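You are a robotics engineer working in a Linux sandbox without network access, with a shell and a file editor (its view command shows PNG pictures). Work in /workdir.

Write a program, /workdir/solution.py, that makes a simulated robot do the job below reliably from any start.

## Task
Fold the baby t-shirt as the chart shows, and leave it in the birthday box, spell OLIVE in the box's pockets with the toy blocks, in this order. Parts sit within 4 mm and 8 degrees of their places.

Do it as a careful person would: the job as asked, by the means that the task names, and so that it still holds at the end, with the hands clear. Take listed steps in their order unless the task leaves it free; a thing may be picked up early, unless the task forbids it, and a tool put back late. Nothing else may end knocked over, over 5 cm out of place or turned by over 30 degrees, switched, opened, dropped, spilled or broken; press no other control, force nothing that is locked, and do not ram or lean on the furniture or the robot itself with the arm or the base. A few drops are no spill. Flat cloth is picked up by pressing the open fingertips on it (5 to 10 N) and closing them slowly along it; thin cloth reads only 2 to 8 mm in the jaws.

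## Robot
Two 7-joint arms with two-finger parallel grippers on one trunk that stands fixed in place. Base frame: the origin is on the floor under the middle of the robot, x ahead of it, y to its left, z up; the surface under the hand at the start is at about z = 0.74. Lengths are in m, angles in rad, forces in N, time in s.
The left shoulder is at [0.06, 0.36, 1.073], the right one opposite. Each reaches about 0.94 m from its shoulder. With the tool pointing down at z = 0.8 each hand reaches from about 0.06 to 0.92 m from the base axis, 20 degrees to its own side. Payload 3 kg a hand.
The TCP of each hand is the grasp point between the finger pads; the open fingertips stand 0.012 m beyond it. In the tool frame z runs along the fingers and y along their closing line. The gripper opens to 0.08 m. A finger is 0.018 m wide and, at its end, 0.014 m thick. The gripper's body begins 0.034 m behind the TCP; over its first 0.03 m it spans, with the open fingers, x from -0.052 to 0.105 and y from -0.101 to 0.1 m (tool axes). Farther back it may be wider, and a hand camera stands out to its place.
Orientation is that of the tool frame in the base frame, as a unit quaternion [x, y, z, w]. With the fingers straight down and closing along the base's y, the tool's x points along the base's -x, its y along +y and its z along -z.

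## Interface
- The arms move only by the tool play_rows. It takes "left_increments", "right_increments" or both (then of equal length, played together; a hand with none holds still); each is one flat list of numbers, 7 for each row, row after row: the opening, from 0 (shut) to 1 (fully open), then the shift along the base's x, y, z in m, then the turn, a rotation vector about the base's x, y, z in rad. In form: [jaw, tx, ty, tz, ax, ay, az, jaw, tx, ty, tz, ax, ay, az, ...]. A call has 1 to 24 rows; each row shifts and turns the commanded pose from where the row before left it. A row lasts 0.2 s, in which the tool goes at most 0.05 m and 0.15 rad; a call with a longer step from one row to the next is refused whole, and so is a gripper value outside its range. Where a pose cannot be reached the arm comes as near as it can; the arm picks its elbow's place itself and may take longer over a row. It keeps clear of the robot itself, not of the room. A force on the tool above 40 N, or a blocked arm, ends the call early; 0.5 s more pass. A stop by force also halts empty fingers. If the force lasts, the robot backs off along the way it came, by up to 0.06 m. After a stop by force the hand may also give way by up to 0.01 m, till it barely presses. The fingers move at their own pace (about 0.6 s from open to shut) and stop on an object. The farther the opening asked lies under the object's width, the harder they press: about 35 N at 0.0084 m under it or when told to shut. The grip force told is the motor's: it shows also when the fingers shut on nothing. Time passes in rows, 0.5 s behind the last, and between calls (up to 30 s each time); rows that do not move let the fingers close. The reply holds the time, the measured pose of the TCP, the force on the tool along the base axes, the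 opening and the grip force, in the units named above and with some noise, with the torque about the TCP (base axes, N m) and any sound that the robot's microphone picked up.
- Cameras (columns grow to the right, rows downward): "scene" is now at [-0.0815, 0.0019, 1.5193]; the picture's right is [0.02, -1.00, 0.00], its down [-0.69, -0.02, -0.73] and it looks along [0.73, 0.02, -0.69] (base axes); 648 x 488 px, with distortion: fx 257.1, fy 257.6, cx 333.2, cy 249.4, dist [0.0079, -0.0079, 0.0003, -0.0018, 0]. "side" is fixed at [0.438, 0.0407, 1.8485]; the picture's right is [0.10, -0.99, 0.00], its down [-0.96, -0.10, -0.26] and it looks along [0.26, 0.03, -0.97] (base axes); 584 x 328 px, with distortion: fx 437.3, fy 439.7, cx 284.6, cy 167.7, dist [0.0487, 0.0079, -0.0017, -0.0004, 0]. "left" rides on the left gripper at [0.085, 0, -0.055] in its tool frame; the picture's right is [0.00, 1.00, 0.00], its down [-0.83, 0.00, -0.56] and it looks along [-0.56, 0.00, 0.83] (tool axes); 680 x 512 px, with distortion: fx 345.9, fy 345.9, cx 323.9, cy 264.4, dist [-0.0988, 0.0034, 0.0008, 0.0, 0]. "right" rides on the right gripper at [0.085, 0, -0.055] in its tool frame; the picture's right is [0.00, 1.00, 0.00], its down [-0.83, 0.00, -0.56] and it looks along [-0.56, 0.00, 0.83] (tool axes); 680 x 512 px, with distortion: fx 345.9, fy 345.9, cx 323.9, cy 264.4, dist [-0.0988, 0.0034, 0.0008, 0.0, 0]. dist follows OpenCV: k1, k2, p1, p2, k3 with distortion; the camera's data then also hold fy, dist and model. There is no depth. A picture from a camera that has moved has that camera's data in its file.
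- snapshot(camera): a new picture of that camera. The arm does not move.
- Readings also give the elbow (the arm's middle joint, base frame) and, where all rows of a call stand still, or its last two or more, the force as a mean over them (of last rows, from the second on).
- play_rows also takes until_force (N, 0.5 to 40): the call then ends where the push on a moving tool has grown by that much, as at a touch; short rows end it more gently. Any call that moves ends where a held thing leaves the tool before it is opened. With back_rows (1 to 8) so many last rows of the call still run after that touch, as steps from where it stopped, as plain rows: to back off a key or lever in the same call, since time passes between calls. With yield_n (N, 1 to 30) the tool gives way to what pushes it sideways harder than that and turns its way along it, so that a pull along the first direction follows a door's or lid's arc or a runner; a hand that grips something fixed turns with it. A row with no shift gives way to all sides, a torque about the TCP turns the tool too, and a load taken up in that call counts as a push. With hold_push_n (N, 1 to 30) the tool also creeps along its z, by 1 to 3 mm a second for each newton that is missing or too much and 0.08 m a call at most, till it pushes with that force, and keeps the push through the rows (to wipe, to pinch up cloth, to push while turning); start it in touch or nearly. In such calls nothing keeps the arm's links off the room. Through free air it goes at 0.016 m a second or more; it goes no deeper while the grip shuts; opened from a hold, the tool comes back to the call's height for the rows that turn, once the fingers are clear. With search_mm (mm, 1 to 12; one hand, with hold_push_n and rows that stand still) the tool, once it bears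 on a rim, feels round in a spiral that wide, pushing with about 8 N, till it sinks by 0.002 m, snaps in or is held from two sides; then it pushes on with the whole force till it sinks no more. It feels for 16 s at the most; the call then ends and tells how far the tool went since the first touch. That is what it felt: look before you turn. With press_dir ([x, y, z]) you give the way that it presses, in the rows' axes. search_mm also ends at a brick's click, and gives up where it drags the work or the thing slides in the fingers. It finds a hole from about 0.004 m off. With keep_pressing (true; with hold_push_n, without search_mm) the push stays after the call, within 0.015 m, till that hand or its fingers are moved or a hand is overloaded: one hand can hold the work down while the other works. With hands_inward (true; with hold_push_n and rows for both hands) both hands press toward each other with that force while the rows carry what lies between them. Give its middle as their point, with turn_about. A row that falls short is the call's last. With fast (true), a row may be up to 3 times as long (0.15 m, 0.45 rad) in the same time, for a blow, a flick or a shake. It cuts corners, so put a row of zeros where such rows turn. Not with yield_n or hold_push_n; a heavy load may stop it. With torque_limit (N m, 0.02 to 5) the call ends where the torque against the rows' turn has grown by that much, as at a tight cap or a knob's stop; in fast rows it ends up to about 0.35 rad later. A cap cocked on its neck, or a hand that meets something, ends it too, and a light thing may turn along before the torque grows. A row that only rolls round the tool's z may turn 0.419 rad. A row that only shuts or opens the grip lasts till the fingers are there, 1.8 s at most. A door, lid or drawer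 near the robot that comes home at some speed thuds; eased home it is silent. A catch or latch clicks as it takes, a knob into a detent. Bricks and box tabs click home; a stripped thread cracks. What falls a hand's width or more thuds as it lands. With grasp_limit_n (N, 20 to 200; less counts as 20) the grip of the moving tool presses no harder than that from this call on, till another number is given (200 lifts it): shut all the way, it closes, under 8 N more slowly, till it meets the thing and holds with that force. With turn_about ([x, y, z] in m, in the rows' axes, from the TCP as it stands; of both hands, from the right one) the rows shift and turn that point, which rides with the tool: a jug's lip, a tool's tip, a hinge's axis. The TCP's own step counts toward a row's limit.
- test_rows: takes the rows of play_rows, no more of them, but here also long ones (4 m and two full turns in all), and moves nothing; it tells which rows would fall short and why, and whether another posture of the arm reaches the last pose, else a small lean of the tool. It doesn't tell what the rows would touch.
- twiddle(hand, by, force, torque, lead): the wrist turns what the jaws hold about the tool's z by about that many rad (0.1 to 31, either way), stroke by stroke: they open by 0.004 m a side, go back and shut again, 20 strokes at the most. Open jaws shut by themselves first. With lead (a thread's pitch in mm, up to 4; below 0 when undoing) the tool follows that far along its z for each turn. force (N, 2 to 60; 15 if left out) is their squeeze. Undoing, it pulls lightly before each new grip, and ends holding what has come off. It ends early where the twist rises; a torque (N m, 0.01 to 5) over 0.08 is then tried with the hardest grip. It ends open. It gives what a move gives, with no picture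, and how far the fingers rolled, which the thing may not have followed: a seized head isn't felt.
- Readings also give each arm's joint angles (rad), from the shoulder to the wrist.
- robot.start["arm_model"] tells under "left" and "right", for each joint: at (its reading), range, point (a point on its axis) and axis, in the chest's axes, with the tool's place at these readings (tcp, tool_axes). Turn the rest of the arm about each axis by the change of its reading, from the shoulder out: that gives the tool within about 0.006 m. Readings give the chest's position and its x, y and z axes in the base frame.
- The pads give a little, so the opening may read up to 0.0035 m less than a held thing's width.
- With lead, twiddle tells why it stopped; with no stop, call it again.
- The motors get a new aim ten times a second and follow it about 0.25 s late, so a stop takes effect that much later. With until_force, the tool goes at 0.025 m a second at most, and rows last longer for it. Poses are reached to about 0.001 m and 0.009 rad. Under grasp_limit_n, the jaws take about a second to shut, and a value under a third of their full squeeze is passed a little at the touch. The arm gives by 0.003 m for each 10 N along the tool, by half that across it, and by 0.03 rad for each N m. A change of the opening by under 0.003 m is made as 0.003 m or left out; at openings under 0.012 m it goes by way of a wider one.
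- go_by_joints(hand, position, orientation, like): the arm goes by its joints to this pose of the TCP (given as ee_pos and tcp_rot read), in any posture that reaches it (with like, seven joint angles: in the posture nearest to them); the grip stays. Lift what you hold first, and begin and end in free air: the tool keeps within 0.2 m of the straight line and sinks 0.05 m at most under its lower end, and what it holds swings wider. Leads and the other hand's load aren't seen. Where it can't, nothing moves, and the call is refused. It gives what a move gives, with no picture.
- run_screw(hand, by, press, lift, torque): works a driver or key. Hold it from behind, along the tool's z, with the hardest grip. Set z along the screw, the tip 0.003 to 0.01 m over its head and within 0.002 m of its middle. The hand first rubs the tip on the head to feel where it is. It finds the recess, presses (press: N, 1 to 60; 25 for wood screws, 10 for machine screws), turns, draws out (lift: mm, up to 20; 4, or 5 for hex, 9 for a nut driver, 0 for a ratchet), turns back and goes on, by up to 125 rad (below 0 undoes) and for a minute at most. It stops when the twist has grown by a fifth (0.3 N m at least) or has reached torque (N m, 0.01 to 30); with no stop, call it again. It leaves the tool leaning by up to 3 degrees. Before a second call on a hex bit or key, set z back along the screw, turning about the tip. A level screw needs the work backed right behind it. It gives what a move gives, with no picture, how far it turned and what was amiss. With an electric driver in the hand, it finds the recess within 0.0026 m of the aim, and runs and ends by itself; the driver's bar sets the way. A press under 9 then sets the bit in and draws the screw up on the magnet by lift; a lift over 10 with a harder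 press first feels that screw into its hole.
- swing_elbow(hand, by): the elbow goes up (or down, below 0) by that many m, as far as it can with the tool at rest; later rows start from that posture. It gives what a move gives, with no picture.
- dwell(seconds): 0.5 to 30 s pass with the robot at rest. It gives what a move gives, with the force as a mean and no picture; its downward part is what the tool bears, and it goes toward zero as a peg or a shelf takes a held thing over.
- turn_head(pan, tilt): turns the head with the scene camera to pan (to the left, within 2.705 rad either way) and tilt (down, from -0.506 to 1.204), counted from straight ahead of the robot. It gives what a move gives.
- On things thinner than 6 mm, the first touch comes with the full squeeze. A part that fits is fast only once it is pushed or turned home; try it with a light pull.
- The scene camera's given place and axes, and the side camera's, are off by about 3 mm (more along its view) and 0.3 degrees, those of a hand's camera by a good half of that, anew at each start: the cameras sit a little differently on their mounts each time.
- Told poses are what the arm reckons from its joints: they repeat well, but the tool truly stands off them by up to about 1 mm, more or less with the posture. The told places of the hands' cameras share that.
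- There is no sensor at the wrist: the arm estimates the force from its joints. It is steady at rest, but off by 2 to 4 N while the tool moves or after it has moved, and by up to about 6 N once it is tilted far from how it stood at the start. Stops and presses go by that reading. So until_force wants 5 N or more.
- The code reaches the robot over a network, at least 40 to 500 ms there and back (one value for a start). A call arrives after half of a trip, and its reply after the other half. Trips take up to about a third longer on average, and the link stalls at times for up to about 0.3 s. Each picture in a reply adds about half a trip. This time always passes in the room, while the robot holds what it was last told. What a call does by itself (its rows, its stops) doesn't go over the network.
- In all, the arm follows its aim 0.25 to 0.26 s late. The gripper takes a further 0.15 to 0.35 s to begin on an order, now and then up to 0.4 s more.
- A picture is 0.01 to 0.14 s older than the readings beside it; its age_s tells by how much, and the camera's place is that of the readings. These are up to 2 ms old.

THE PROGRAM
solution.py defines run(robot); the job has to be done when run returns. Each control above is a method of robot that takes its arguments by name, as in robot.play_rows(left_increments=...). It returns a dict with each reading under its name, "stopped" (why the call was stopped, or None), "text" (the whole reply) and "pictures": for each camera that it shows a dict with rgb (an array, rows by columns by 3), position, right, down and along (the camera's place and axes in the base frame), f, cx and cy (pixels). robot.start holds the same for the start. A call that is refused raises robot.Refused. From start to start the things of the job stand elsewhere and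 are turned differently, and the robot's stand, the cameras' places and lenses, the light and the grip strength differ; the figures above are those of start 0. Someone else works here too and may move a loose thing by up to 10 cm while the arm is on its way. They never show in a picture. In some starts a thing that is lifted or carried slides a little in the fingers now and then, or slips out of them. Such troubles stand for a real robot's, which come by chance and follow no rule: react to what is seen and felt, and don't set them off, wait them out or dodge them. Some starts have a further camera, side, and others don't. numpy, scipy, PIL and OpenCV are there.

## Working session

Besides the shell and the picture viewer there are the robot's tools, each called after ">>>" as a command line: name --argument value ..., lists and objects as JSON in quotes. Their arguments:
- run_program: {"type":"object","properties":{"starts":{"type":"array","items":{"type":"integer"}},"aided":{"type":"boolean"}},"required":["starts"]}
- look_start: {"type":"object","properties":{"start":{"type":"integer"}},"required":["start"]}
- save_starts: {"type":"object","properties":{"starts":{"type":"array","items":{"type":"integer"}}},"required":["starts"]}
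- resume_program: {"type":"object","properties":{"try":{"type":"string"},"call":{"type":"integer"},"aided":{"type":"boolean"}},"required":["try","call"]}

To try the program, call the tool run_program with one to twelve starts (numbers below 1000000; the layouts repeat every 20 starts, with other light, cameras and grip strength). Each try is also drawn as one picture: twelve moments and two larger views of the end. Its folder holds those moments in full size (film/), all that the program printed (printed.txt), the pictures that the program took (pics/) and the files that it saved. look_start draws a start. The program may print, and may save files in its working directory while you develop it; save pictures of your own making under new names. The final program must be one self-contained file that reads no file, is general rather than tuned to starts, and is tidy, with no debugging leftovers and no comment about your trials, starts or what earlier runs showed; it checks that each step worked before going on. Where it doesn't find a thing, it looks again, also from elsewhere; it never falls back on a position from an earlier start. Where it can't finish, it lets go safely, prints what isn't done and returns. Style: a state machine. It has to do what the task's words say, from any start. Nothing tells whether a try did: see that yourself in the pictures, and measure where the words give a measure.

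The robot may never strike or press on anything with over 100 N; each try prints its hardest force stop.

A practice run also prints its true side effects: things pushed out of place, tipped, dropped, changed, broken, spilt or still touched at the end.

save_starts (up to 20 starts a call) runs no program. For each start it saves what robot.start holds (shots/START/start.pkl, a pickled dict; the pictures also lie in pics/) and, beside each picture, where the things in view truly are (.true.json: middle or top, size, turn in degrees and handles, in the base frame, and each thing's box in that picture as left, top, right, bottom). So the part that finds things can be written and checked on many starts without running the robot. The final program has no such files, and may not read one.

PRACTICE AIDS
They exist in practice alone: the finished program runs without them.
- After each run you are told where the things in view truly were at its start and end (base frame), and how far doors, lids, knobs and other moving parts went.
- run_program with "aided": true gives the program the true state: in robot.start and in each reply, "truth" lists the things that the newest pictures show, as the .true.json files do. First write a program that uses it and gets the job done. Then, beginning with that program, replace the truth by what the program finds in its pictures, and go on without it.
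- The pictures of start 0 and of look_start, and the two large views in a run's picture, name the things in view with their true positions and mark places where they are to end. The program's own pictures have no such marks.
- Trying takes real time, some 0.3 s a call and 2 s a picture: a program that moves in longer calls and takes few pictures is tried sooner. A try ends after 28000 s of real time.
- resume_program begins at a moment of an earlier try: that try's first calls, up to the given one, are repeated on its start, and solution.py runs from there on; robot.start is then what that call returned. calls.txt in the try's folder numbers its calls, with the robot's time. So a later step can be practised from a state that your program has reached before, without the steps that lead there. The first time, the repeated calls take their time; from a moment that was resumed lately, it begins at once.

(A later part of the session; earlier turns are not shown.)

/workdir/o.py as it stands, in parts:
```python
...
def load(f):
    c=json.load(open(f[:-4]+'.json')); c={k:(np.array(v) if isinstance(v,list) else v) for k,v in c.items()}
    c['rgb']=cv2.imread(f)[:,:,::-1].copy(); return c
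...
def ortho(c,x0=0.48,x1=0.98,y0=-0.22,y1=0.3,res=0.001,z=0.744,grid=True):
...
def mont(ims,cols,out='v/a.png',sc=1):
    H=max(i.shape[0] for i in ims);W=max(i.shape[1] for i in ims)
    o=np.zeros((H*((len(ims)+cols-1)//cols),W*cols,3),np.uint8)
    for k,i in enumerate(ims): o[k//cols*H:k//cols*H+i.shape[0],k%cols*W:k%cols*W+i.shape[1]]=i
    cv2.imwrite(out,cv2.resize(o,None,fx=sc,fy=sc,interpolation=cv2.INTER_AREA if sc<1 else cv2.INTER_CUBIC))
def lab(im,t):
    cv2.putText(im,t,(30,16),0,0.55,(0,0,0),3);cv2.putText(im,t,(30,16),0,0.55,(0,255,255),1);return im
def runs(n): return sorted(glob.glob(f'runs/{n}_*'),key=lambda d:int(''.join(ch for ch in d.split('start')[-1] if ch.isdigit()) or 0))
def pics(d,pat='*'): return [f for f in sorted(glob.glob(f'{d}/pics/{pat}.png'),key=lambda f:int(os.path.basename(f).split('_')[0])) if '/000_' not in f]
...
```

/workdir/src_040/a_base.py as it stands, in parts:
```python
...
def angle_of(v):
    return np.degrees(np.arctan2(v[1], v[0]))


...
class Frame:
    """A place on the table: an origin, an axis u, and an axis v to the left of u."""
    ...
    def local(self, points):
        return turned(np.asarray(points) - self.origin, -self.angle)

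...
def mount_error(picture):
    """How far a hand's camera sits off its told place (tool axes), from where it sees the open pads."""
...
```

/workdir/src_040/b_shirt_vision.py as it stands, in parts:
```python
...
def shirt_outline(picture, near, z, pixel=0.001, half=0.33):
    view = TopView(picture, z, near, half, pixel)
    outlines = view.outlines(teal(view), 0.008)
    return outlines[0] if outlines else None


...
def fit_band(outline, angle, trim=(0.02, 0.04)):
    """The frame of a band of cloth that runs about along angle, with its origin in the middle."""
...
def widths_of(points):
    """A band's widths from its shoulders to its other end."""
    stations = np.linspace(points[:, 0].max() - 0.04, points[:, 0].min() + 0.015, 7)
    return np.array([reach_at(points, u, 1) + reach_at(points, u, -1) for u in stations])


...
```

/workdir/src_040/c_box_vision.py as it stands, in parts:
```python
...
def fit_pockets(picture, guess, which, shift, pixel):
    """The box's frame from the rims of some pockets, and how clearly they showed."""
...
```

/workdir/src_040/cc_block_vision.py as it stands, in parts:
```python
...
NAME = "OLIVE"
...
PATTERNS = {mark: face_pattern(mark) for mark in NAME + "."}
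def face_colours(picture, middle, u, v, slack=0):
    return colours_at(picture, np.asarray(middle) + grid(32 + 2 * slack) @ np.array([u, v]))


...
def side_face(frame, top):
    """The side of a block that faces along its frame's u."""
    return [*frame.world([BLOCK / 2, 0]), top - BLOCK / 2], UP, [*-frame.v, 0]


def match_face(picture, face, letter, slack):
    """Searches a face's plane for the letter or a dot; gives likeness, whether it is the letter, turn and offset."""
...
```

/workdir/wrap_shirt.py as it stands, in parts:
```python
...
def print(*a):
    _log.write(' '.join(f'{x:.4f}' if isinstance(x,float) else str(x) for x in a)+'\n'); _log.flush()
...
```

View /workdir/v/b.png

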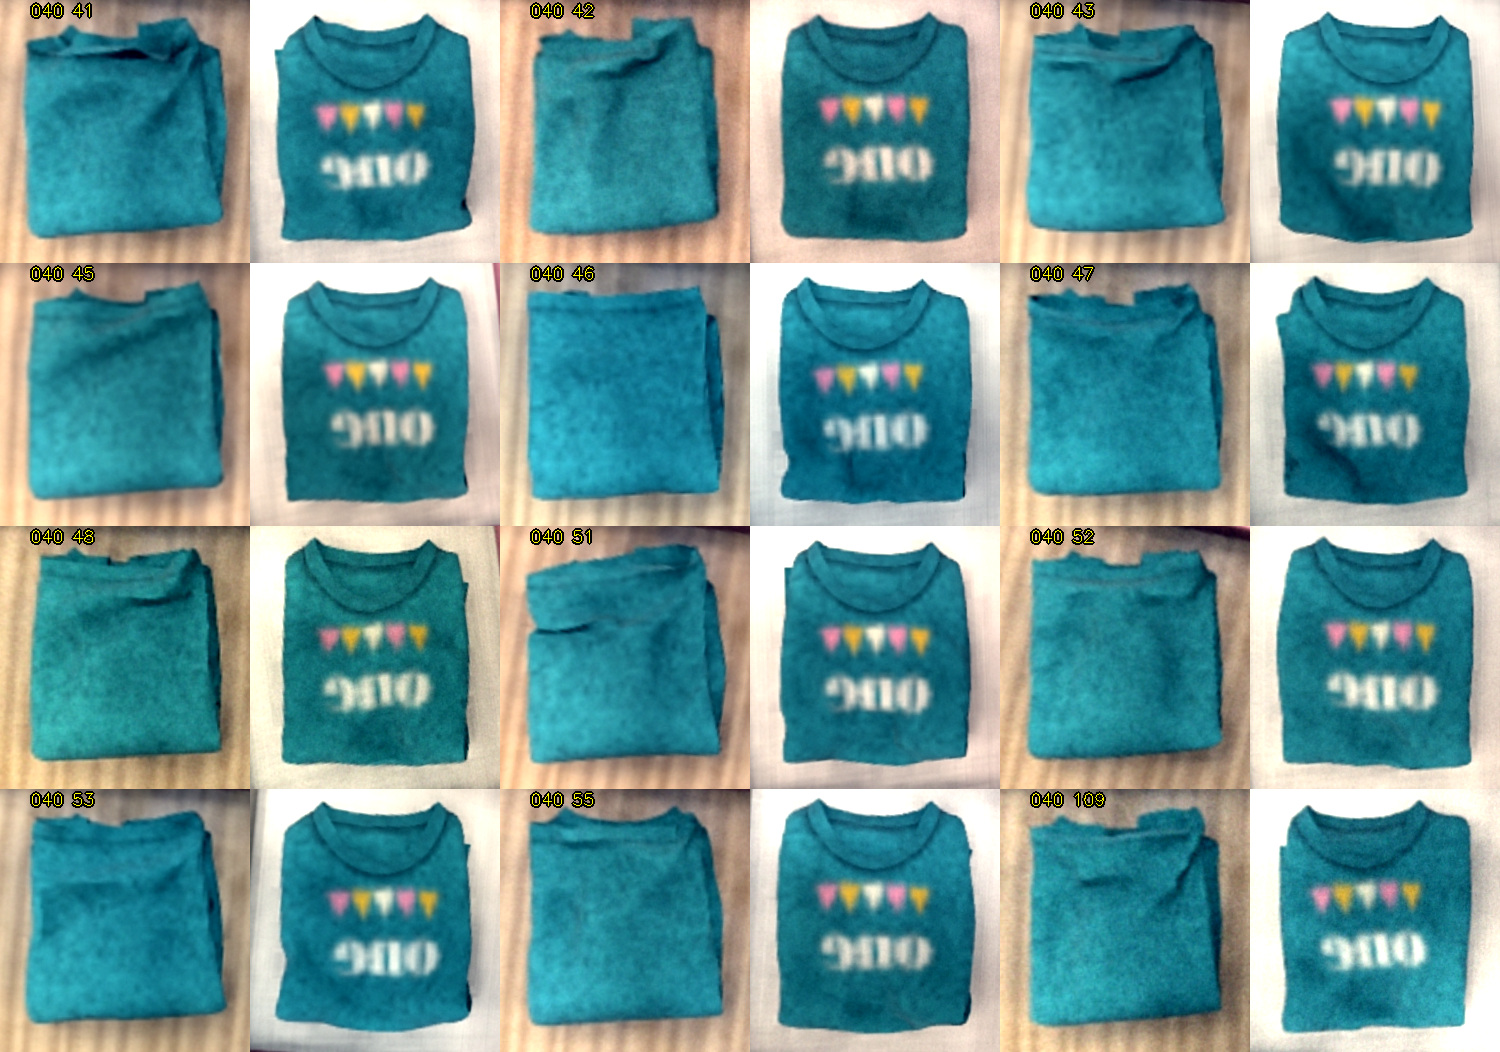

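View /workdir/v/a.png

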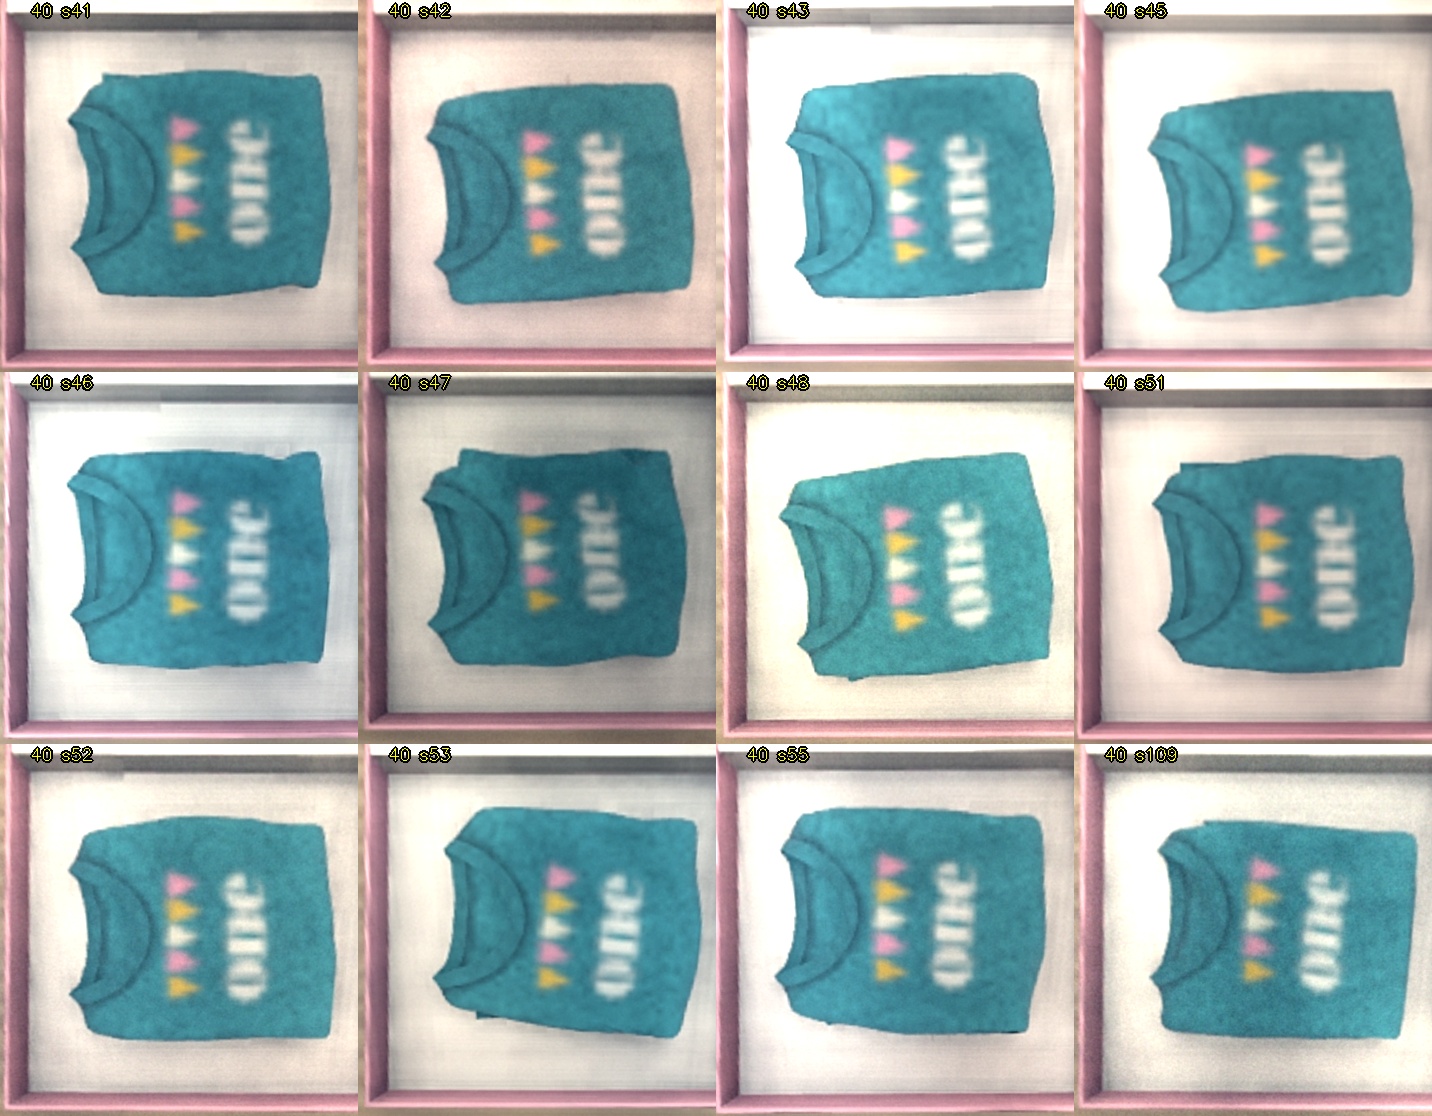

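View /workdir/runs/040_start55/film.png

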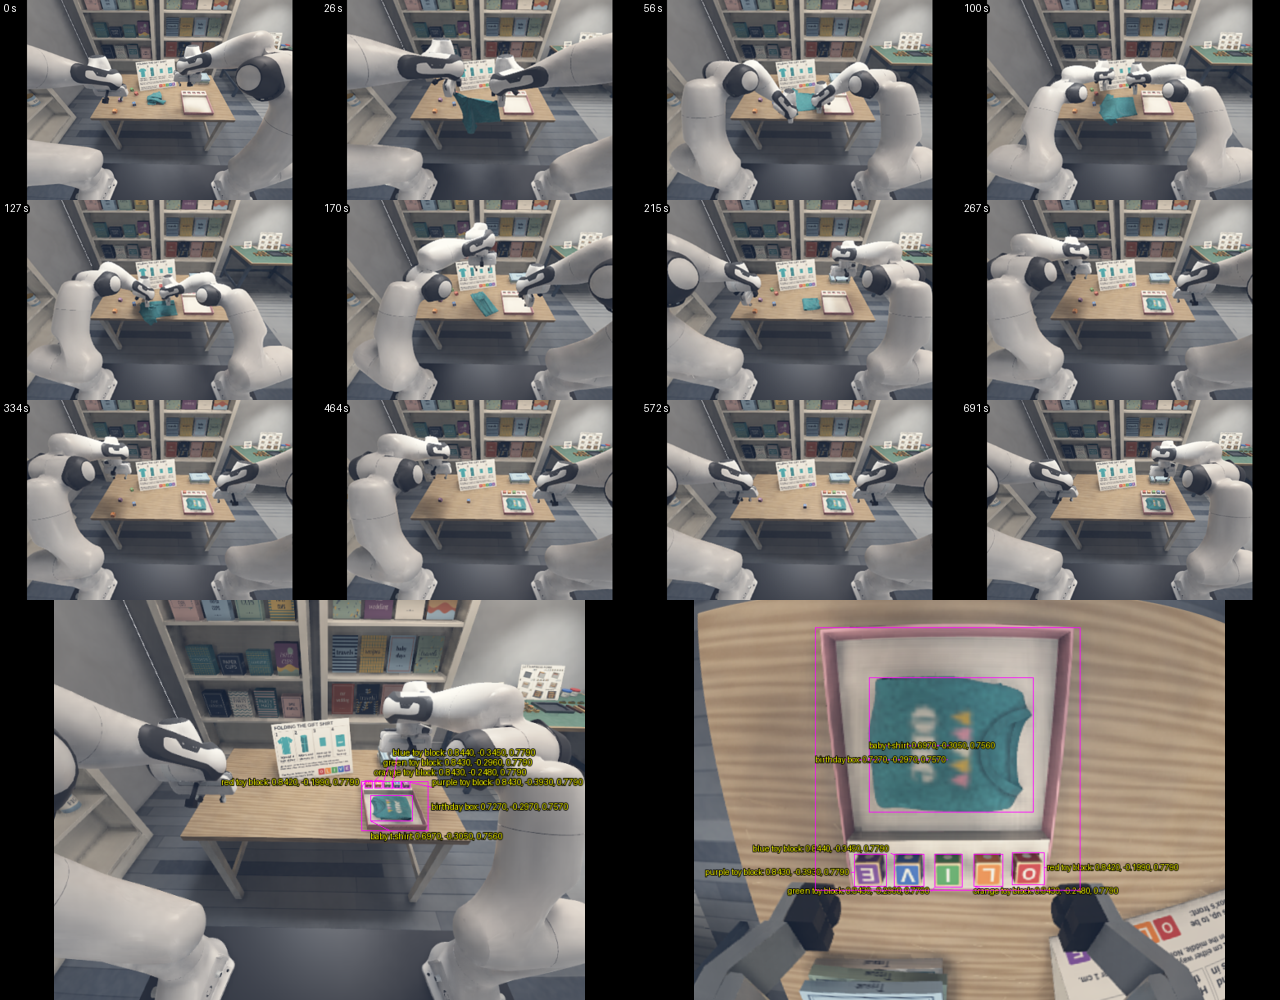

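```bash
cd /workdir && awk '$2>=565 && $2<=690' runs/040_start55/calls.txt | cut -c1-150 | head -70; cat > t24.py <<'E'
import o,sys,re,numpy as np,vis as S
for r in sys.argv[1].split(','):
  for d in o.runs(r):
    k=int(d.split('start')[-1])
    fs=o.pics(d); snaps=[l.split() for l in open(d+'/calls.txt') if 'snapshot' in l]
    out=[]
    for l in open(d+'/printed.txt'):
        m=re.match(r'(\d+) s: check_strip',l)
        if m:
            f=[f for f,s in zip(fs,snaps) if float(s[1])>=float(m[1])-0.5][0]; p=o.load(f); ol=S.shirt_outline(p,(0.7,p['position'][1]-0.09),0.748); fr=S.fit_band(ol,92,(0.02,0.04)); w=S.widths_of(fr.local(ol))
            out.append(f'strip max {w[:4].max()*1e3:.0f} med {np.median(w[:4])*1e3:.0f} hem {w[-1]*1e3:.0f}')
        m=re.search(r'is ([\d.]+) cm wide',l)
        if m: out.append('-> '+m[1])
    print(r,k,*out)
E
python3 t24.py 039,040
```

```text
286 566.3 s play_rows
287 567.7 s play_rows
288 569.0 s play_rows
289 571.8 s play_rows
290 574.8 s play_rows
291 575.1 s snapshot
292 576.6 s play_rows
293 577.0 s snapshot
294 579.0 s play_rows
295 579.3 s snapshot
296 581.3 s play_rows
297 583.0 s play_rows
298 584.9 s play_rows
299 586.0 s play_rows
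300 588.3 s play_rows
301 588.6 s snapshot
302 590.7 s play_rows
303 591.7 s play_rows
304 593.2 s play_rows
305 610.6 s play_rows
306 612.2 s play_rows
307 613.7 s play_rows
308 614.0 s snapshot
309 615.8 s play_rows
310 618.8 s play_rows
311 619.8 s play_rows
312 620.1 s snapshot
313 622.6 s play_rows
314 622.9 s snapshot
315 627.0 s play_rows
316 627.3 s snapshot
317 628.6 s play_rows
318 630.0 s play_rows
319 631.8 s play_rows
320 633.2 s play_rows
321 634.4 s play_rows
322 637.7 s play_rows
323 639.6 s play_rows
324 641.0 s play_rows
325 642.2 s play_rows
326 645.2 s play_rows
327 648.4 s play_rows
328 648.7 s snapshot
329 650.4 s play_rows
330 652.1 s play_rows
331 654.2 s play_rows
332 655.4 s play_rows
333 658.0 s play_rows
334 658.4 s snapshot
335 660.3 s play_rows
336 661.3 s play_rows
337 662.6 s play_rows
338 680.8 s play_rows
339 682.4 s play_rows
340 683.8 s play_rows
341 684.1 s snapshot
342 687.5 s play_rows
343 688.5 s play_rows
344 688.8 s snapshot
039 32 strip max 153 med 151 hem 141 -> 15.4
039 33 strip max 150 med 147 hem 136 -> 14.9
039 34 strip max 149 med 148 hem 135 -> 15.1
039 35 strip max 154 med 153 hem 141 -> 15.0
039 36 strip max 150 med 146 hem 133 -> 14.8
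039 37 strip max 151 med 150 hem 138 -> 14.7
039 38 strip max 151 med 149 hem 146 -> 15.0
039 39 strip max 152 med 150 hem 137 -> 14.9
039 40 strip max 145 med 144 hem 134 -> 14.5
039 44 strip max 150 med 147 hem 132 -> 14.9
039 50 strip max 154 med 152 hem 139 -> 15.2
039 89 strip max 146 med 145 hem 138 -> 14.6
040 41 strip max 155 med 150 hem 140 -> 15.2
040 42 strip max 147 med 146 hem 141 -> 14.1 strip max 147 med 145 hem 130 -> 14.6
040 43 strip max 151 med 150 hem 136 -> 15.1
040 45 strip max 150 med 147 hem 138 -> 14.6
040 46 strip max 150 med 146 hem 139 -> 14.8
040 47 strip max 149 med 147 hem 141 -> 14.7
040 48 strip max 158 med 155 hem 140 strip max 150 med 147 hem 137 -> 14.6
040 51 strip max 154 med 147 hem 141 -> 14.6
040 52 strip max 151 med 149 hem 137 -> 15.1
040 53 strip max 152 med 151 hem 135 -> 15.2
040 55 strip max 152 med 149 hem 137 -> 15.0
040 109 strip max 148 med 145 hem 141 -> 14.6
```

```bash
cd /workdir && cat > t25.py <<'E'
import o,sys,re,numpy as np,vis as S,cv2
ims=[]
for r in sys.argv[1].split(','):
  for d in o.runs(r):
    k=int(d.split('start')[-1]); y0=-0.3-0.2*(k%20==9)
    calls=[l.split() for l in open(d+'/calls.txt')]
    fs=o.pics(d); snaps=[(i,c) for i,c in enumerate(calls) if 'snapshot' in c]
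    T=[float(re.match(r'(\d+) s',l)[1]) for l in open(d+'/printed.txt') if 'survey' in l][0]
    out=[]
    for f,(i,s) in zip(fs,snaps):
        if float(s[1])<T or 'right' not in f: continue
        c=__import__('json').load(open(f[:-4]+'.json')); P=c['position']
        if not(abs(P[0]-0.841)<0.06 and 0.895<P[2]<0.915): continue
        n=int(round((y0+0.096+0.105-P[1])/0.048))
        if not 0<=n<5: continue
        p=o.load(f)
        b,cl=S.fit_pockets(p,S.Frame((0.841,y0),0),list(range(n,min(n+2,5))),0.008,0.0004)
        dur=max(float(calls[j+1][1])-float(calls[j][1]) for j in range(i,min(i+5,len(calls)-1)))
        out.append(f'{S.NAME[n]} {b.angle:+.1f}'+(f' SEARCH{dur:.0f}' if dur>3.5 else ''))
        if dur>3.5: ims.append(o.lab(p['rgb'][:,:,::-1].copy(),f'{r} {k} '+f[-13:]))
    print(r,k,' | '.join(out))
o.mont(ims,3,sc=0.7)
E
python3 t25.py 036,039,040
```

```text
Traceback (most recent call last):
  File "/workdir/t25.py", line 8, in <module>
    T=[float(re.match(r'(\d+) s',l)[1]) for l in open(d+'/printed.txt') if 'survey' in l][0]
      ~~~~~~~~~~~~~~~~~~~~~~~~~~~~~~~~~~~~~~~~~~~~~~~~~~~~~~~~~~~~~~~~~~~~~~~~~~~~~~~~~~~^^^
IndexError: list index out of range
```

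```bash
cd /workdir && python3 t25.py 039,040
```

```text
039 32 E +1.1
039 33 E +1.1 | E -2.5
039 34 E +1.1
039 35 E +1.1
039 36 E +1.1
039 37 E +1.1
039 38 V +1.1 | E +1.1 SEARCH18
039 39 E +1.1
039 40 E +1.1
039 44 E +1.1 SEARCH18
039 50 E +1.1
039 89 E +1.1
040 41 E +1.1
040 42 E +1.1
040 43 E +1.1
040 45 E +1.1
040 46 E +1.1
040 47 E +1.1 | E +0.8
040 48 E +1.1
040 51 E +1.1
040 52 E +1.1
040 53 E +1.1
040 55 E +1.1
040 109 E +1.1
```

View /workdir/v/a.png

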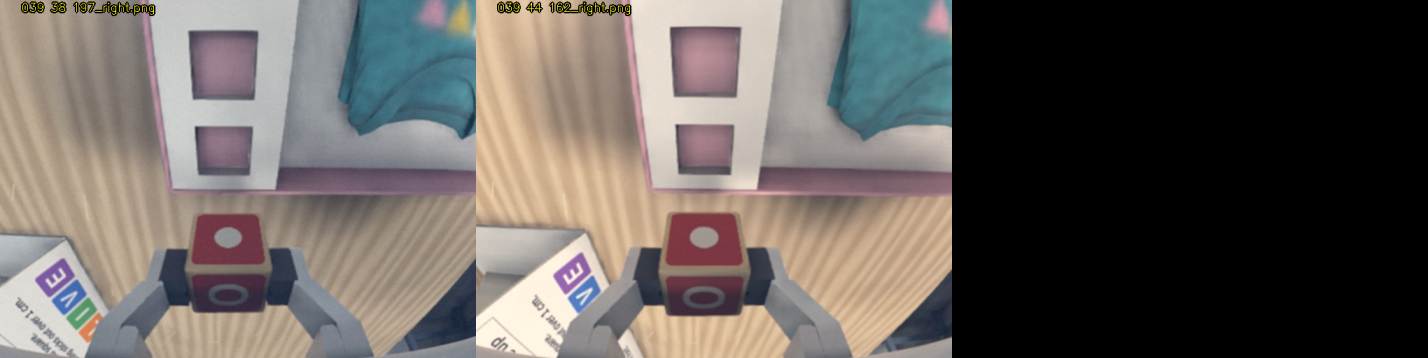

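```bash
cd /workdir && sed -i 's/y0+0.096+0.105-P\[1\]/y0+0.096-0.065-P[1]/; s/0.895<P\[2\]<0.915/0.895<P[2]<0.912/' t25.py && python3 t25.py 039,040
```

```text
039 32 O -0.2 | L -0.2 | I -0.2 | V -0.2 | E -0.2
039 33 O +0.0 | L +0.2 | V +0.1 | E -0.1
039 34 O +0.2 | L +0.1 | I +0.2 | V +0.2 | E +0.2
039 35 O +0.2 | L +0.0 | I +0.2 | V +0.2 | E +0.1
039 36 O +0.0 | L +0.0 | I +0.0 | V +0.1 | E +0.0
039 37 O -0.2 | L -0.1 SEARCH11 | I -0.4 | V -0.3 | E +0.4
039 38 O +0.1 SEARCH18 | L +1.3 SEARCH18 | I +1.2 SEARCH18 | V +2.1 | E +2.1
039 39 O +0.0 | L -0.2 | I +0.0 | V +0.0 | E -0.6
039 40 O -0.2 | L -0.2 | I -0.1 | V -0.3 | E -0.2
039 44 O -0.2 SEARCH18 | L -0.5 | I -0.6 | V -0.6 | E -0.6
039 50 O +0.2 | L +0.2 | I +0.0 | V +0.2 | E -0.1
039 89 O -0.2 | L -0.2 | I -0.2 | V -0.2 | E -0.2
040 41 O +0.0 | L +0.1 | I +0.0 | V +0.0 | E -0.1
040 42 O -0.2 | L -0.1 | I +0.0 | V +0.0 | E -0.3
040 43 O +0.0 | L +0.0 | I +0.0 | V +0.1 | E +0.1
040 45 O +0.0 | L -0.2 | I -0.1 | V +0.0 | E -0.1
040 46 O -0.3 | L -0.1 | I -0.2 | V +0.2 | E +0.1
040 47 O +0.0 | L +0.0 | I +0.0 | V +0.0 | E +0.0
040 48 O +0.0 | L +0.1 | I +0.0 | V +0.1 | E +0.0
040 51 O +0.2 | L +0.1 | I +0.1 | V +0.2 | E -0.1 SEARCH17
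040 52 O -0.5 | L -0.3 | I -0.4 | V -0.4 | E -0.1
040 53 O -0.1 | L -0.2 | I +0.0 | V -0.1 | E -0.2
040 55 O -0.1 | L +0.0 | I -0.2 | V -0.1 SEARCH17 | E +0.2 SEARCH18
040 109 O -0.4 | L -0.4 | I -0.4 | V -0.4 | E -0.5
```

View /workdir/v/a.png

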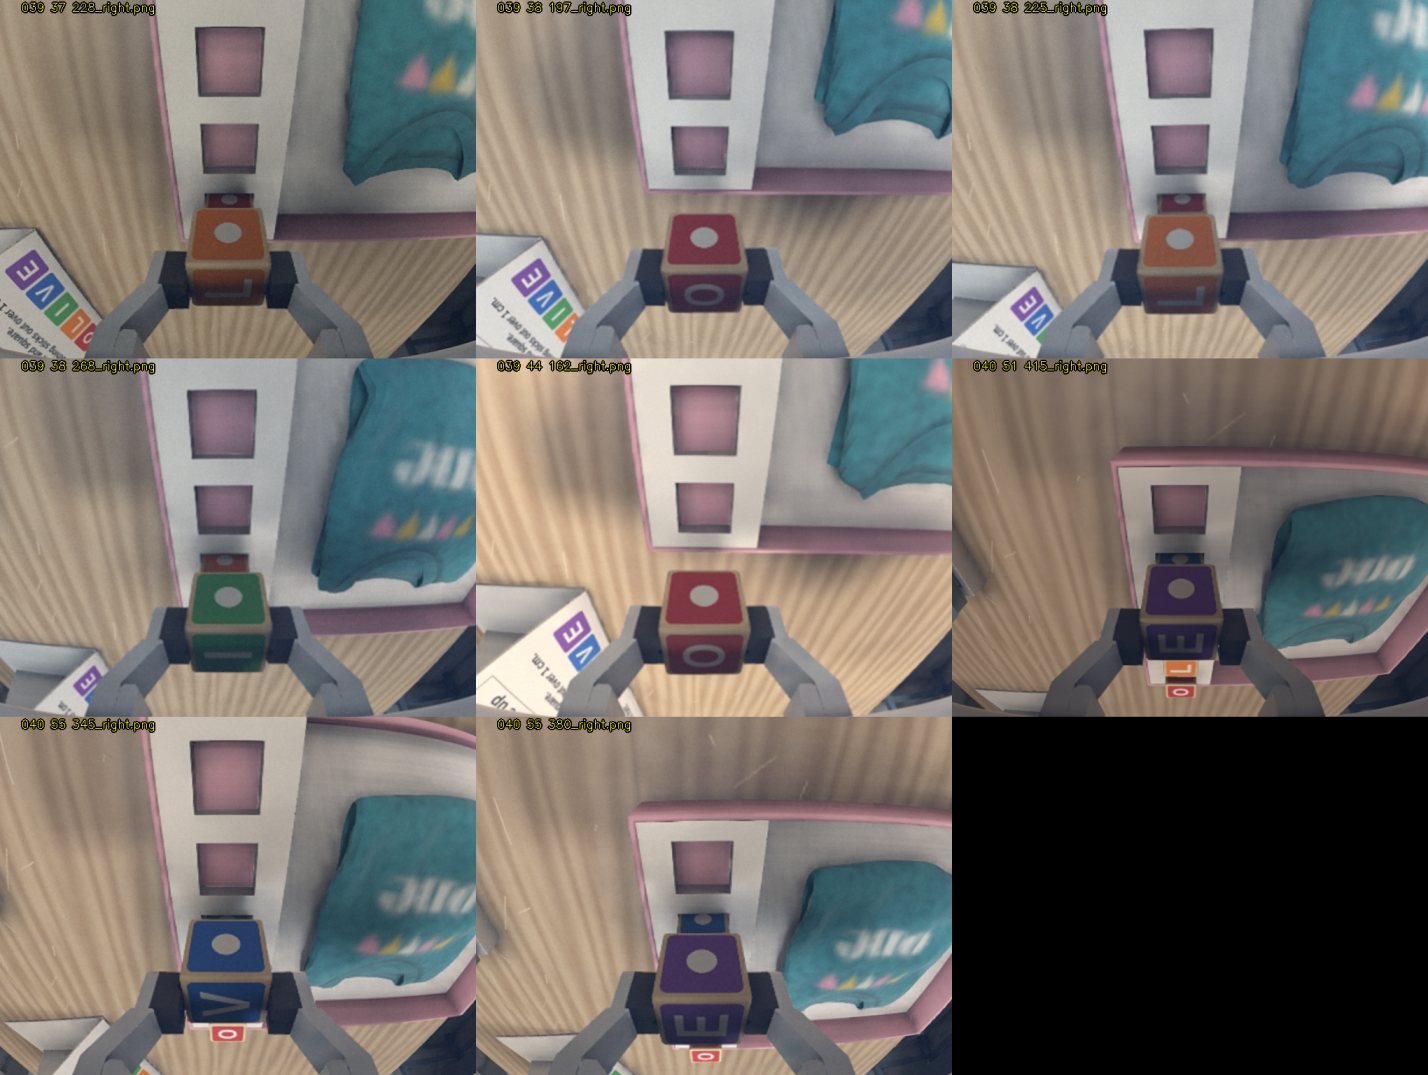

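```bash
cd /workdir && cat > t26.py <<'E'
import o,sys,re,numpy as np,vis as S,cv2,json
from scipy.optimize import minimize
def held(p,L):
    # tool frame from the camera's axes
    r,dn,al=p['right'],p['down'],p['along']
    Y=r; Z=-0.559*dn+0.829*al; X=-0.829*dn-0.559*al; tcp=p['position']-0.085*X+0.055*Z
    def faces(x):
        a=np.radians(x[3]); ex=np.cos(a)*X+np.sin(a)*Z; ez=-np.sin(a)*X+np.cos(a)*Z
        c=tcp+1e-3*(x[0]*X+x[1]*Y+(11+x[2])*Z)
        return (c-0.016*ez,-Y if Y[0]<0 else Y, np.cross(-ez,-Y if Y[0]<0 else Y)),(c+0.016*ex,ez,Y)
    def cost(x):
        t,s=faces(x)
        return -sum(cv2.matchTemplate(S.face_colours(p,*f).min(-1),S.PATTERNS[m],cv2.TM_CCOEFF_NORMED).item() for f,m in ((t,L),(s,'.')))
    best=min((minimize(cost,[0,0,z,0],method='Nelder-Mead',options={'initial_simplex':np.eye(5,4)*[2,1,2,4]+[0,0,z,0],'xatol':0.05,'fatol':1e-4}) for z in (0,4)),key=lambda b:b.fun)
    return best.x,-best.fun/2
for r in sys.argv[1].split(','):
  for d in o.runs(r):
    k=int(d.split('start')[-1]); y0=-0.3-0.2*(k%20==9)
    calls=[l.split() for l in open(d+'/calls.txt')]
    fs=o.pics(d); snaps=[(i,c) for i,c in enumerate(calls) if 'snapshot' in c]
    T=[float(re.match(r'(\d+) s',l)[1]) for l in open(d+'/printed.txt') if 'survey' in l][0]
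    out=[]
    for f,(i,s) in zip(fs,snaps):
        if float(s[1])<T or 'right' not in f: continue
        P=json.load(open(f[:-4]+'.json'))['position']
        if not(abs(P[0]-0.841)<0.06 and 0.895<P[2]<0.912): continue
        n=int(round((y0+0.096-0.065-P[1])/0.048))
        if not 0<=n<5: continue
        x,q=held(o.load(f),S.NAME[n])
        dur=max(float(calls[j+1][1])-float(calls[j][1]) for j in range(i,min(i+5,len(calls)-1)))
        out.append(f'{S.NAME[n]} {x[0]:+.1f} {x[2]:+.1f} {x[3]:+.0f}d {q:.2f}'+('*' if dur>3.5 else ' '))
    print(r,k,' | '.join(out))
E
python3 t26.py 039,040
```

```text
039 32 O -1.0 +0.5 -4d 0.77  | L -2.8 +2.5 -3d 0.64  | I -2.4 +1.8 -5d 0.76  | V -2.2 +2.2 -4d 0.76  | E -1.5 +1.4 -4d 0.71 
039 33 O +1.2 -1.6 -3d 0.81  | L -1.1 -0.1 -2d 0.66  | V +0.2 +0.2 -3d 0.77  | E -2.4 +0.4 -2d 0.69 
039 34 O -1.0 +3.2 -3d 0.76  | L -2.0 +2.9 -0d 0.62  | I -2.0 +3.6 -3d 0.75  | V -0.8 +3.8 -4d 0.76  | E -3.6 +4.1 -4d 0.69 
039 35 O -0.8 +0.5 -3d 0.76  | L -2.8 +1.3 -3d 0.66  | I -1.5 +1.1 -4d 0.76  | V -0.5 +5.2 -4d 0.76  | E -3.5 +2.1 -4d 0.68 
039 36 O -0.3 +0.8 -3d 0.80  | L -2.5 +0.8 -3d 0.64  | I -1.4 +0.5 -4d 0.76  | V -1.6 +1.8 -2d 0.77  | E -1.7 +0.8 -3d 0.67 
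039 37 O -2.1 +2.4 -3d 0.78  | L -2.4 +6.5 -6d 0.64* | I -2.2 +5.6 -5d 0.74  | V -2.3 +2.4 -3d 0.78  | E -4.1 +3.1 -4d 0.71 
039 38 O -3.1 +4.1 -4d 0.80* | L -4.8 +4.3 -3d 0.66* | I -4.1 +4.1 -4d 0.78* | V -5.6 +4.1 -3d 0.77  | E -3.7 +6.4 -5d 0.69 
039 39 O -0.3 -0.1 -3d 0.78  | L -1.6 +0.1 -2d 0.62  | I -0.8 +1.6 -5d 0.76  | V -0.9 +0.5 -3d 0.76  | E -1.3 +1.1 -4d 0.65 
039 40 O +0.5 -3.3 -2d 0.80  | L -2.2 -1.2 -3d 0.72  | I -1.1 -2.3 -3d 0.75  | V +6.8 +4.3 -1d 0.31  | E -1.6 -1.3 -2d 0.71 
039 44 O +0.4 +0.7 -3d 0.81* | L -0.5 +2.2 -3d 0.73  | I +0.1 +2.4 -4d 0.79  | V -0.3 +2.0 -3d 0.80  | E -1.0 +3.3 -4d 0.75 
039 50 O -4.4 +1.8 -3d 0.80  | L -5.3 +3.4 -3d 0.67  | I -5.0 +4.3 -3d 0.77  | V -4.5 +3.5 -3d 0.78  | E -5.9 +3.7 -4d 0.71 
039 89 O -1.7 +4.5 -3d 0.76  | L -3.1 +4.3 +0d 0.58  | I -4.5 +5.4 -5d 0.75  | V -3.1 +4.3 -4d 0.78  | E -4.3 +5.6 -4d 0.68 
040 41 O +1.0 -0.5 -3d 0.77  | L -0.3 +0.5 -1d 0.63  | I +0.2 -0.7 -3d 0.74  | V +0.3 -0.4 -3d 0.77  | E -1.2 +0.1 -4d 0.69 
040 42 O -2.3 +1.9 -3d 0.81  | L -5.6 +2.3 -3d 0.70  | I -4.9 +2.8 -3d 0.77  | V -4.0 +1.7 -3d 0.77  | E -3.6 +3.1 -4d 0.71 
040 43 O -3.3 -1.1 -3d 0.80  | L +5.0 +6.0 -4d 0.40  | I -5.0 +0.3 -4d 0.76  | V -4.1 +0.2 -3d 0.77  | E +3.0 +7.8 -5d 0.36 
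040 45 O -1.7 +1.2 -3d 0.83  | L -4.0 +2.5 -2d 0.73  | I -2.7 +4.9 -3d 0.79  | V -2.5 +1.6 -3d 0.78  | E -2.8 +2.9 -2d 0.72 
040 46 O -1.1 +0.1 -4d 0.78  | L -2.4 +0.5 -2d 0.64  | I -1.4 +4.5 -3d 0.76  | V -2.4 +1.0 -2d 0.77  | E -1.7 +0.9 -3d 0.69 
040 47 O -2.8 +1.7 -3d 0.79  | L -4.7 +2.3 -2d 0.64  | I -3.8 +2.0 -3d 0.76  | V -3.5 +2.9 -3d 0.77  | E -5.0 +3.2 -4d 0.68 
040 48 O -0.9 +1.0 -3d 0.79  | L -3.5 +0.9 -3d 0.69  | I -2.0 +0.7 -4d 0.76  | V -1.5 +1.0 -3d 0.78  | E -1.8 +0.8 -3d 0.71 
040 51 O -2.3 +3.9 -3d 0.79  | L -4.1 +3.3 -3d 0.65  | I -4.4 +5.4 -5d 0.77  | V -5.1 +3.8 -3d 0.77  | E -4.2 +9.5 -7d 0.72*
040 52 O +1.5 -1.6 -3d 0.79  | L -0.8 -1.4 -4d 0.65  | I +1.0 -1.6 -3d 0.75  | V +0.8 -1.6 -3d 0.76  | E +0.3 -1.1 -3d 0.69 
040 53 O -0.3 +1.8 -3d 0.79  | L -2.1 +1.9 -2d 0.64  | I -0.4 +0.9 -3d 0.76  | V -2.2 +2.1 -5d 0.77  | E -1.3 +2.4 -4d 0.71 
040 55 O +3.9 -4.5 -3d 0.80  | L +1.4 -4.7 -3d 0.66  | I +1.7 -3.5 -3d 0.76  | V +2.8 +3.6 -4d 0.78* | E +1.4 -4.7 -4d 0.70*
040 109 O +1.7 +0.5 -3d 0.79  | L -0.3 +0.1 -0d 0.62  | I +0.2 -0.1 -4d 0.74  | V +0.2 +0.2 -3d 0.77  | E -1.4 -0.0 -5d 0.68 
```

```bash
cd /workdir && ls runs/040_start55/pics | grep png | tail -16 | tr '\n' ' '; ls runs/039_start37/pics | grep png | awk -F_ '$1>220 && $1<260' | tr '\n' ' '; python3 - <<'E'
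import o,cv2,glob
ims=[]
for d,lo,hi in (('runs/040_start55',346,365),('runs/039_start37',229,250)):
    for f in [f for f in o.pics(d) if lo<=int(f.split('/')[-1].split('_')[0])<=hi][:3]:
        ims.append(o.lab(o.load(f)['rgb'][:,:,::-1].copy(),f[5:]))
o.mont(ims,3,sc=0.75)
E
```

```text
305_left.png 318_right.png 320_left.png 322_left.png 335_right.png 337_right.png 339_right.png 345_right.png 353_right.png 357_right.png 359_left.png 361_left.png 374_right.png 380_right.png 388_right.png 391_right.png 221_right.png 228_right.png 236_right.png 240_right.png 242_left.png 244_left.png 256_right.png 
```

View /workdir/v/a.png

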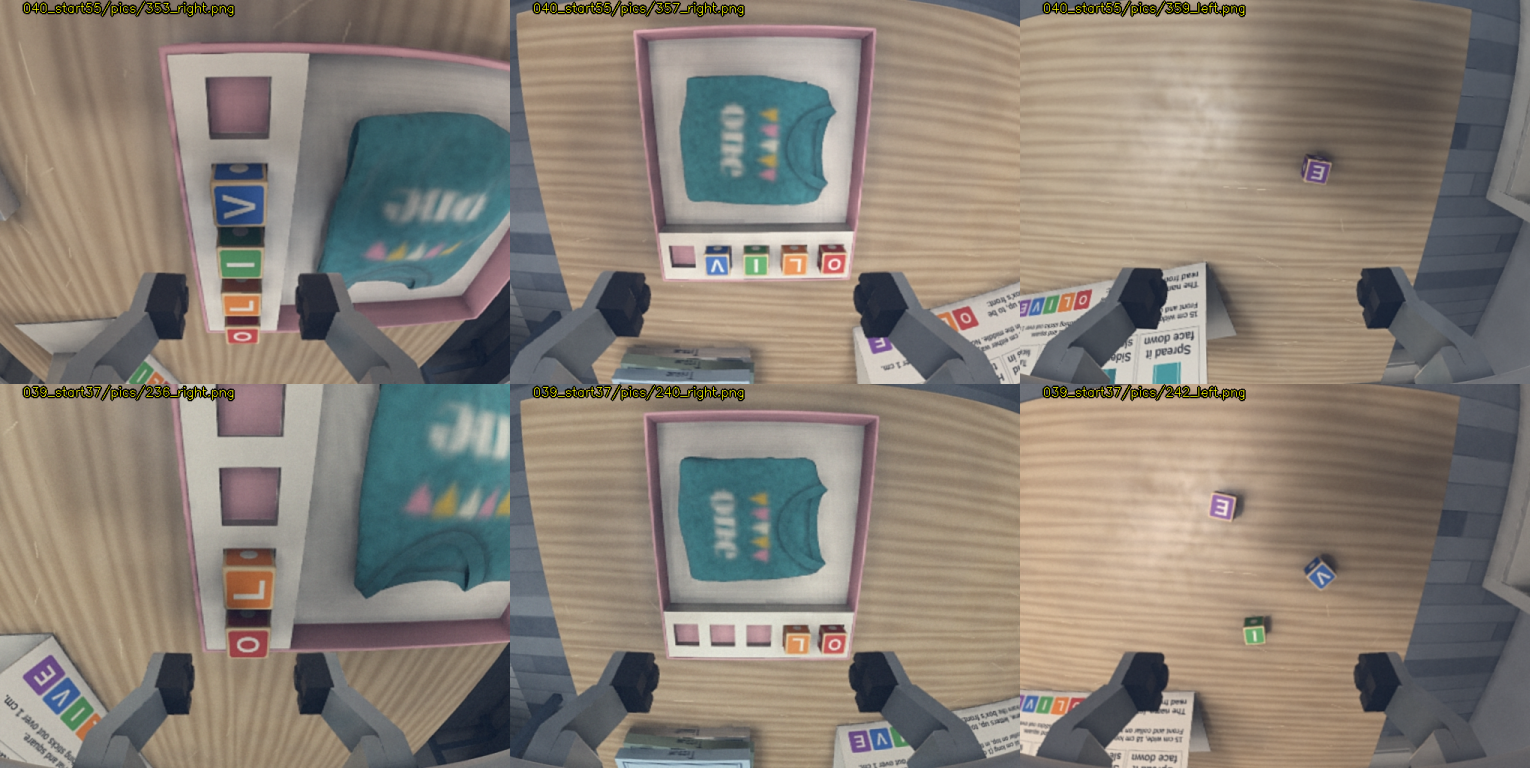

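```bash
cd /workdir && cat > t27.py <<'E'
import o,sys,re,numpy as np,vis as S,cv2,json
for r in sys.argv[1].split(','):
  for d in o.runs(r):
    k=int(d.split('start')[-1]); y0=-0.3-0.2*(k%20==9)
    calls=[l.split() for l in open(d+'/calls.txt')]
    fs=o.pics(d); snaps=[(i,c) for i,c in enumerate(calls) if 'snapshot' in c]
    T=[float(re.match(r'(\d+) s',l)[1]) for l in open(d+'/printed.txt') if 'survey' in l][0]
    out=[]; errs=[]; prev=None
    for f,(i,s) in zip(fs,snaps):
        if float(s[1])<T or 'right' not in f: continue
        P=json.load(open(f[:-4]+'.json'))['position']; last,prev=prev,f
        if not(abs(P[0]-0.841)<0.06 and 0.895<P[2]<0.912): continue
        n=int(round((y0+0.096-0.065-P[1])/0.048))
        if not 0<=n<5: continue
        errs.append(S.mount_error(o.load(last))); e=np.median(errs,0)
        p=o.load(f); Y=p['right']; Z=-0.559*p['down']+0.829*p['along']; X=-0.829*p['down']-0.559*p['along']; tcp=p['position']-0.085*X+0.055*Z
        p['position']=p['position']+e[0]*X+e[1]*Y+e[2]*Z
        q,let,_,off=S.match_face(p,S.side_face(S.Frame(tcp[:2],S.angle_of(X)),tcp[2]-0.027+0.032),S.NAME[n],12)
        dur=max(float(calls[j+1][1])-float(calls[j][1]) for j in range(i,min(i+5,len(calls)-1)))
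        out.append(f'{S.NAME[n]} {-off[0]*1e3:+.0f} {off[1]*1e3:+.0f} {q:.2f}'+('L' if let else ' ')+('*' if dur>3.5 else ' '))
    print(r,k,' | '.join(out))
E
python3 t27.py 039,040
```

```text
039 32 O -1 +0 0.90   | L -1 +0 0.80   | I -1 +0 0.81   | V -1 +0 0.81   | E -1 +0 0.79  
039 33 O -1 +0 0.87   | L -1 +0 0.78   | V -0 +0 0.83   | E -2 +0 0.68  
039 34 O -1 +0 0.91   | L -2 +0 0.79   | I -1 +0 0.84   | V -0 +0 0.85   | E -3 +0 0.73  
039 35 O -1 +0 0.87   | L -1 +0 0.76   | I -0 +0 0.79   | V +4 +0 0.81   | E -1 +0 0.72  
039 36 O +1 +0 0.89   | L -1 +0 0.81   | I -0 +0 0.86   | V +1 +0 0.85   | E -0 +0 0.83  
039 37 O -0 +0 0.90   | L +3 +0 0.80 * | I +3 +0 0.83   | V -0 +0 0.83   | E -1 +0 0.74  
039 38 O -0 +0 0.89 * | L -1 +0 0.76 * | I -1 +0 0.78 * | V -2 +0 0.77   | E +1 +0 0.75  
039 39 O -1 +0 0.92   | L -2 +0 0.81   | I -0 +0 0.86   | V -1 +0 0.87   | E -1 +0 0.81  
039 40 O -1 +0 0.89   | L -1 +0 0.77   | I -2 +0 0.76   | V -2 +0 0.78   | E -1 +0 0.75  
039 44 O -1 +0 0.89 * | L -0 +0 0.82   | I +1 +0 0.81   | V -0 +0 0.87   | E -0 +0 0.82  
039 50 O -2 +0 0.90   | L -1 +0 0.83   | I -0 +0 0.82   | V -0 +0 0.84   | E -1 +0 0.76  
039 89 O -0 +0 0.90   | L -1 +0 0.79   | I -2 +1 0.84   | V -2 +0 0.85   | E -1 +0 0.77  
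040 41 O -0 +0 0.90   | L -0 +0 0.84   | I -1 +0 0.85   | V -1 +0 0.86   | E -2 +0 0.77  
040 42 O -0 +0 0.90   | L -2 +0 0.78   | I -1 +0 0.76   | V -1 +0 0.82   | E +1 +0 0.78  
040 43 O -0 +0 0.87   | L -2 +0 0.77   | I -0 +0 0.78   | V -0 +0 0.80   | E -1 +0 0.75  
040 45 O -1 +0 0.89   | L -1 +0 0.74   | I +2 +0 0.78   | V -1 +0 0.81   | E -0 +0 0.76  
040 46 O -0 +0 0.90   | L -0 +0 0.79   | I +4 +0 0.85   | V -0 +0 0.82   | E -0 +0 0.81  
040 47 O -0 +0 0.88   | L -1 +0 0.82   | I -1 +0 0.84   | V +1 +0 0.87   | E -0 +0 0.78  
040 48 O +1 +0 0.90   | L -1 +0 0.82   | I -1 +0 0.83   | V -0 +0 0.86   | E -0 +0 0.82  
040 51 O +1 +0 0.89   | L -1 +0 0.78   | I -0 +0 0.76   | V -1 +0 0.79   | E +4 +0 0.75 *
040 52 O -0 +0 0.90   | L -2 +0 0.80   | I -0 +0 0.84   | V -1 +0 0.84   | E -1 +0 0.78  
040 53 O -0 +0 0.88   | L -1 +0 0.84   | I -1 +0 0.85   | V -1 +0 0.84   | E -0 +0 0.83  
040 55 O -1 +0 0.88   | L -3 +0 0.80   | I -1 +0 0.78   | V +6 +0 0.85 * | E -3 +0 0.78 *
040 109 O +3 +0 0.88   | L +1 +0 0.83   | I +1 +0 0.87   | V +1 +0 0.88   | E -1 -1 0.79  
```

```bash
cd /workdir && python3 - <<'E'
import o,cv2,re
d='runs/040_start42'; fs=o.pics(d); snaps=[l.split() for l in open(d+'/calls.txt') if 'snapshot' in l]
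ims=[]
for f,s in zip(fs,snaps):
    t=float(s[1])
    if 239<t<361:
        p=o.load(f)
        if t>334: im=o.ortho(p,x0=0.52,x1=0.86,y0=-0.45,y1=-0.11,res=0.001,z=0.756,grid=False)
        elif 'left' in f and p['position'][2]>1 or t<318 and p['position'][2]>1: im=o.ortho(p,x0=0.5,x1=0.9,y0=-0.19,y1=0.25,res=0.0012,z=0.75,grid=False)
        elif p['position'][2]<1: im=cv2.resize(p['rgb'][:,:,::-1],(366,276))
        else: continue
        ims.append(o.lab(cv2.convertScaleAbs(im,alpha=1.4,beta=-20),f'{t} '+f[-13:-4]))
o.mont(ims,4)
E
```

```text
(no output)
```

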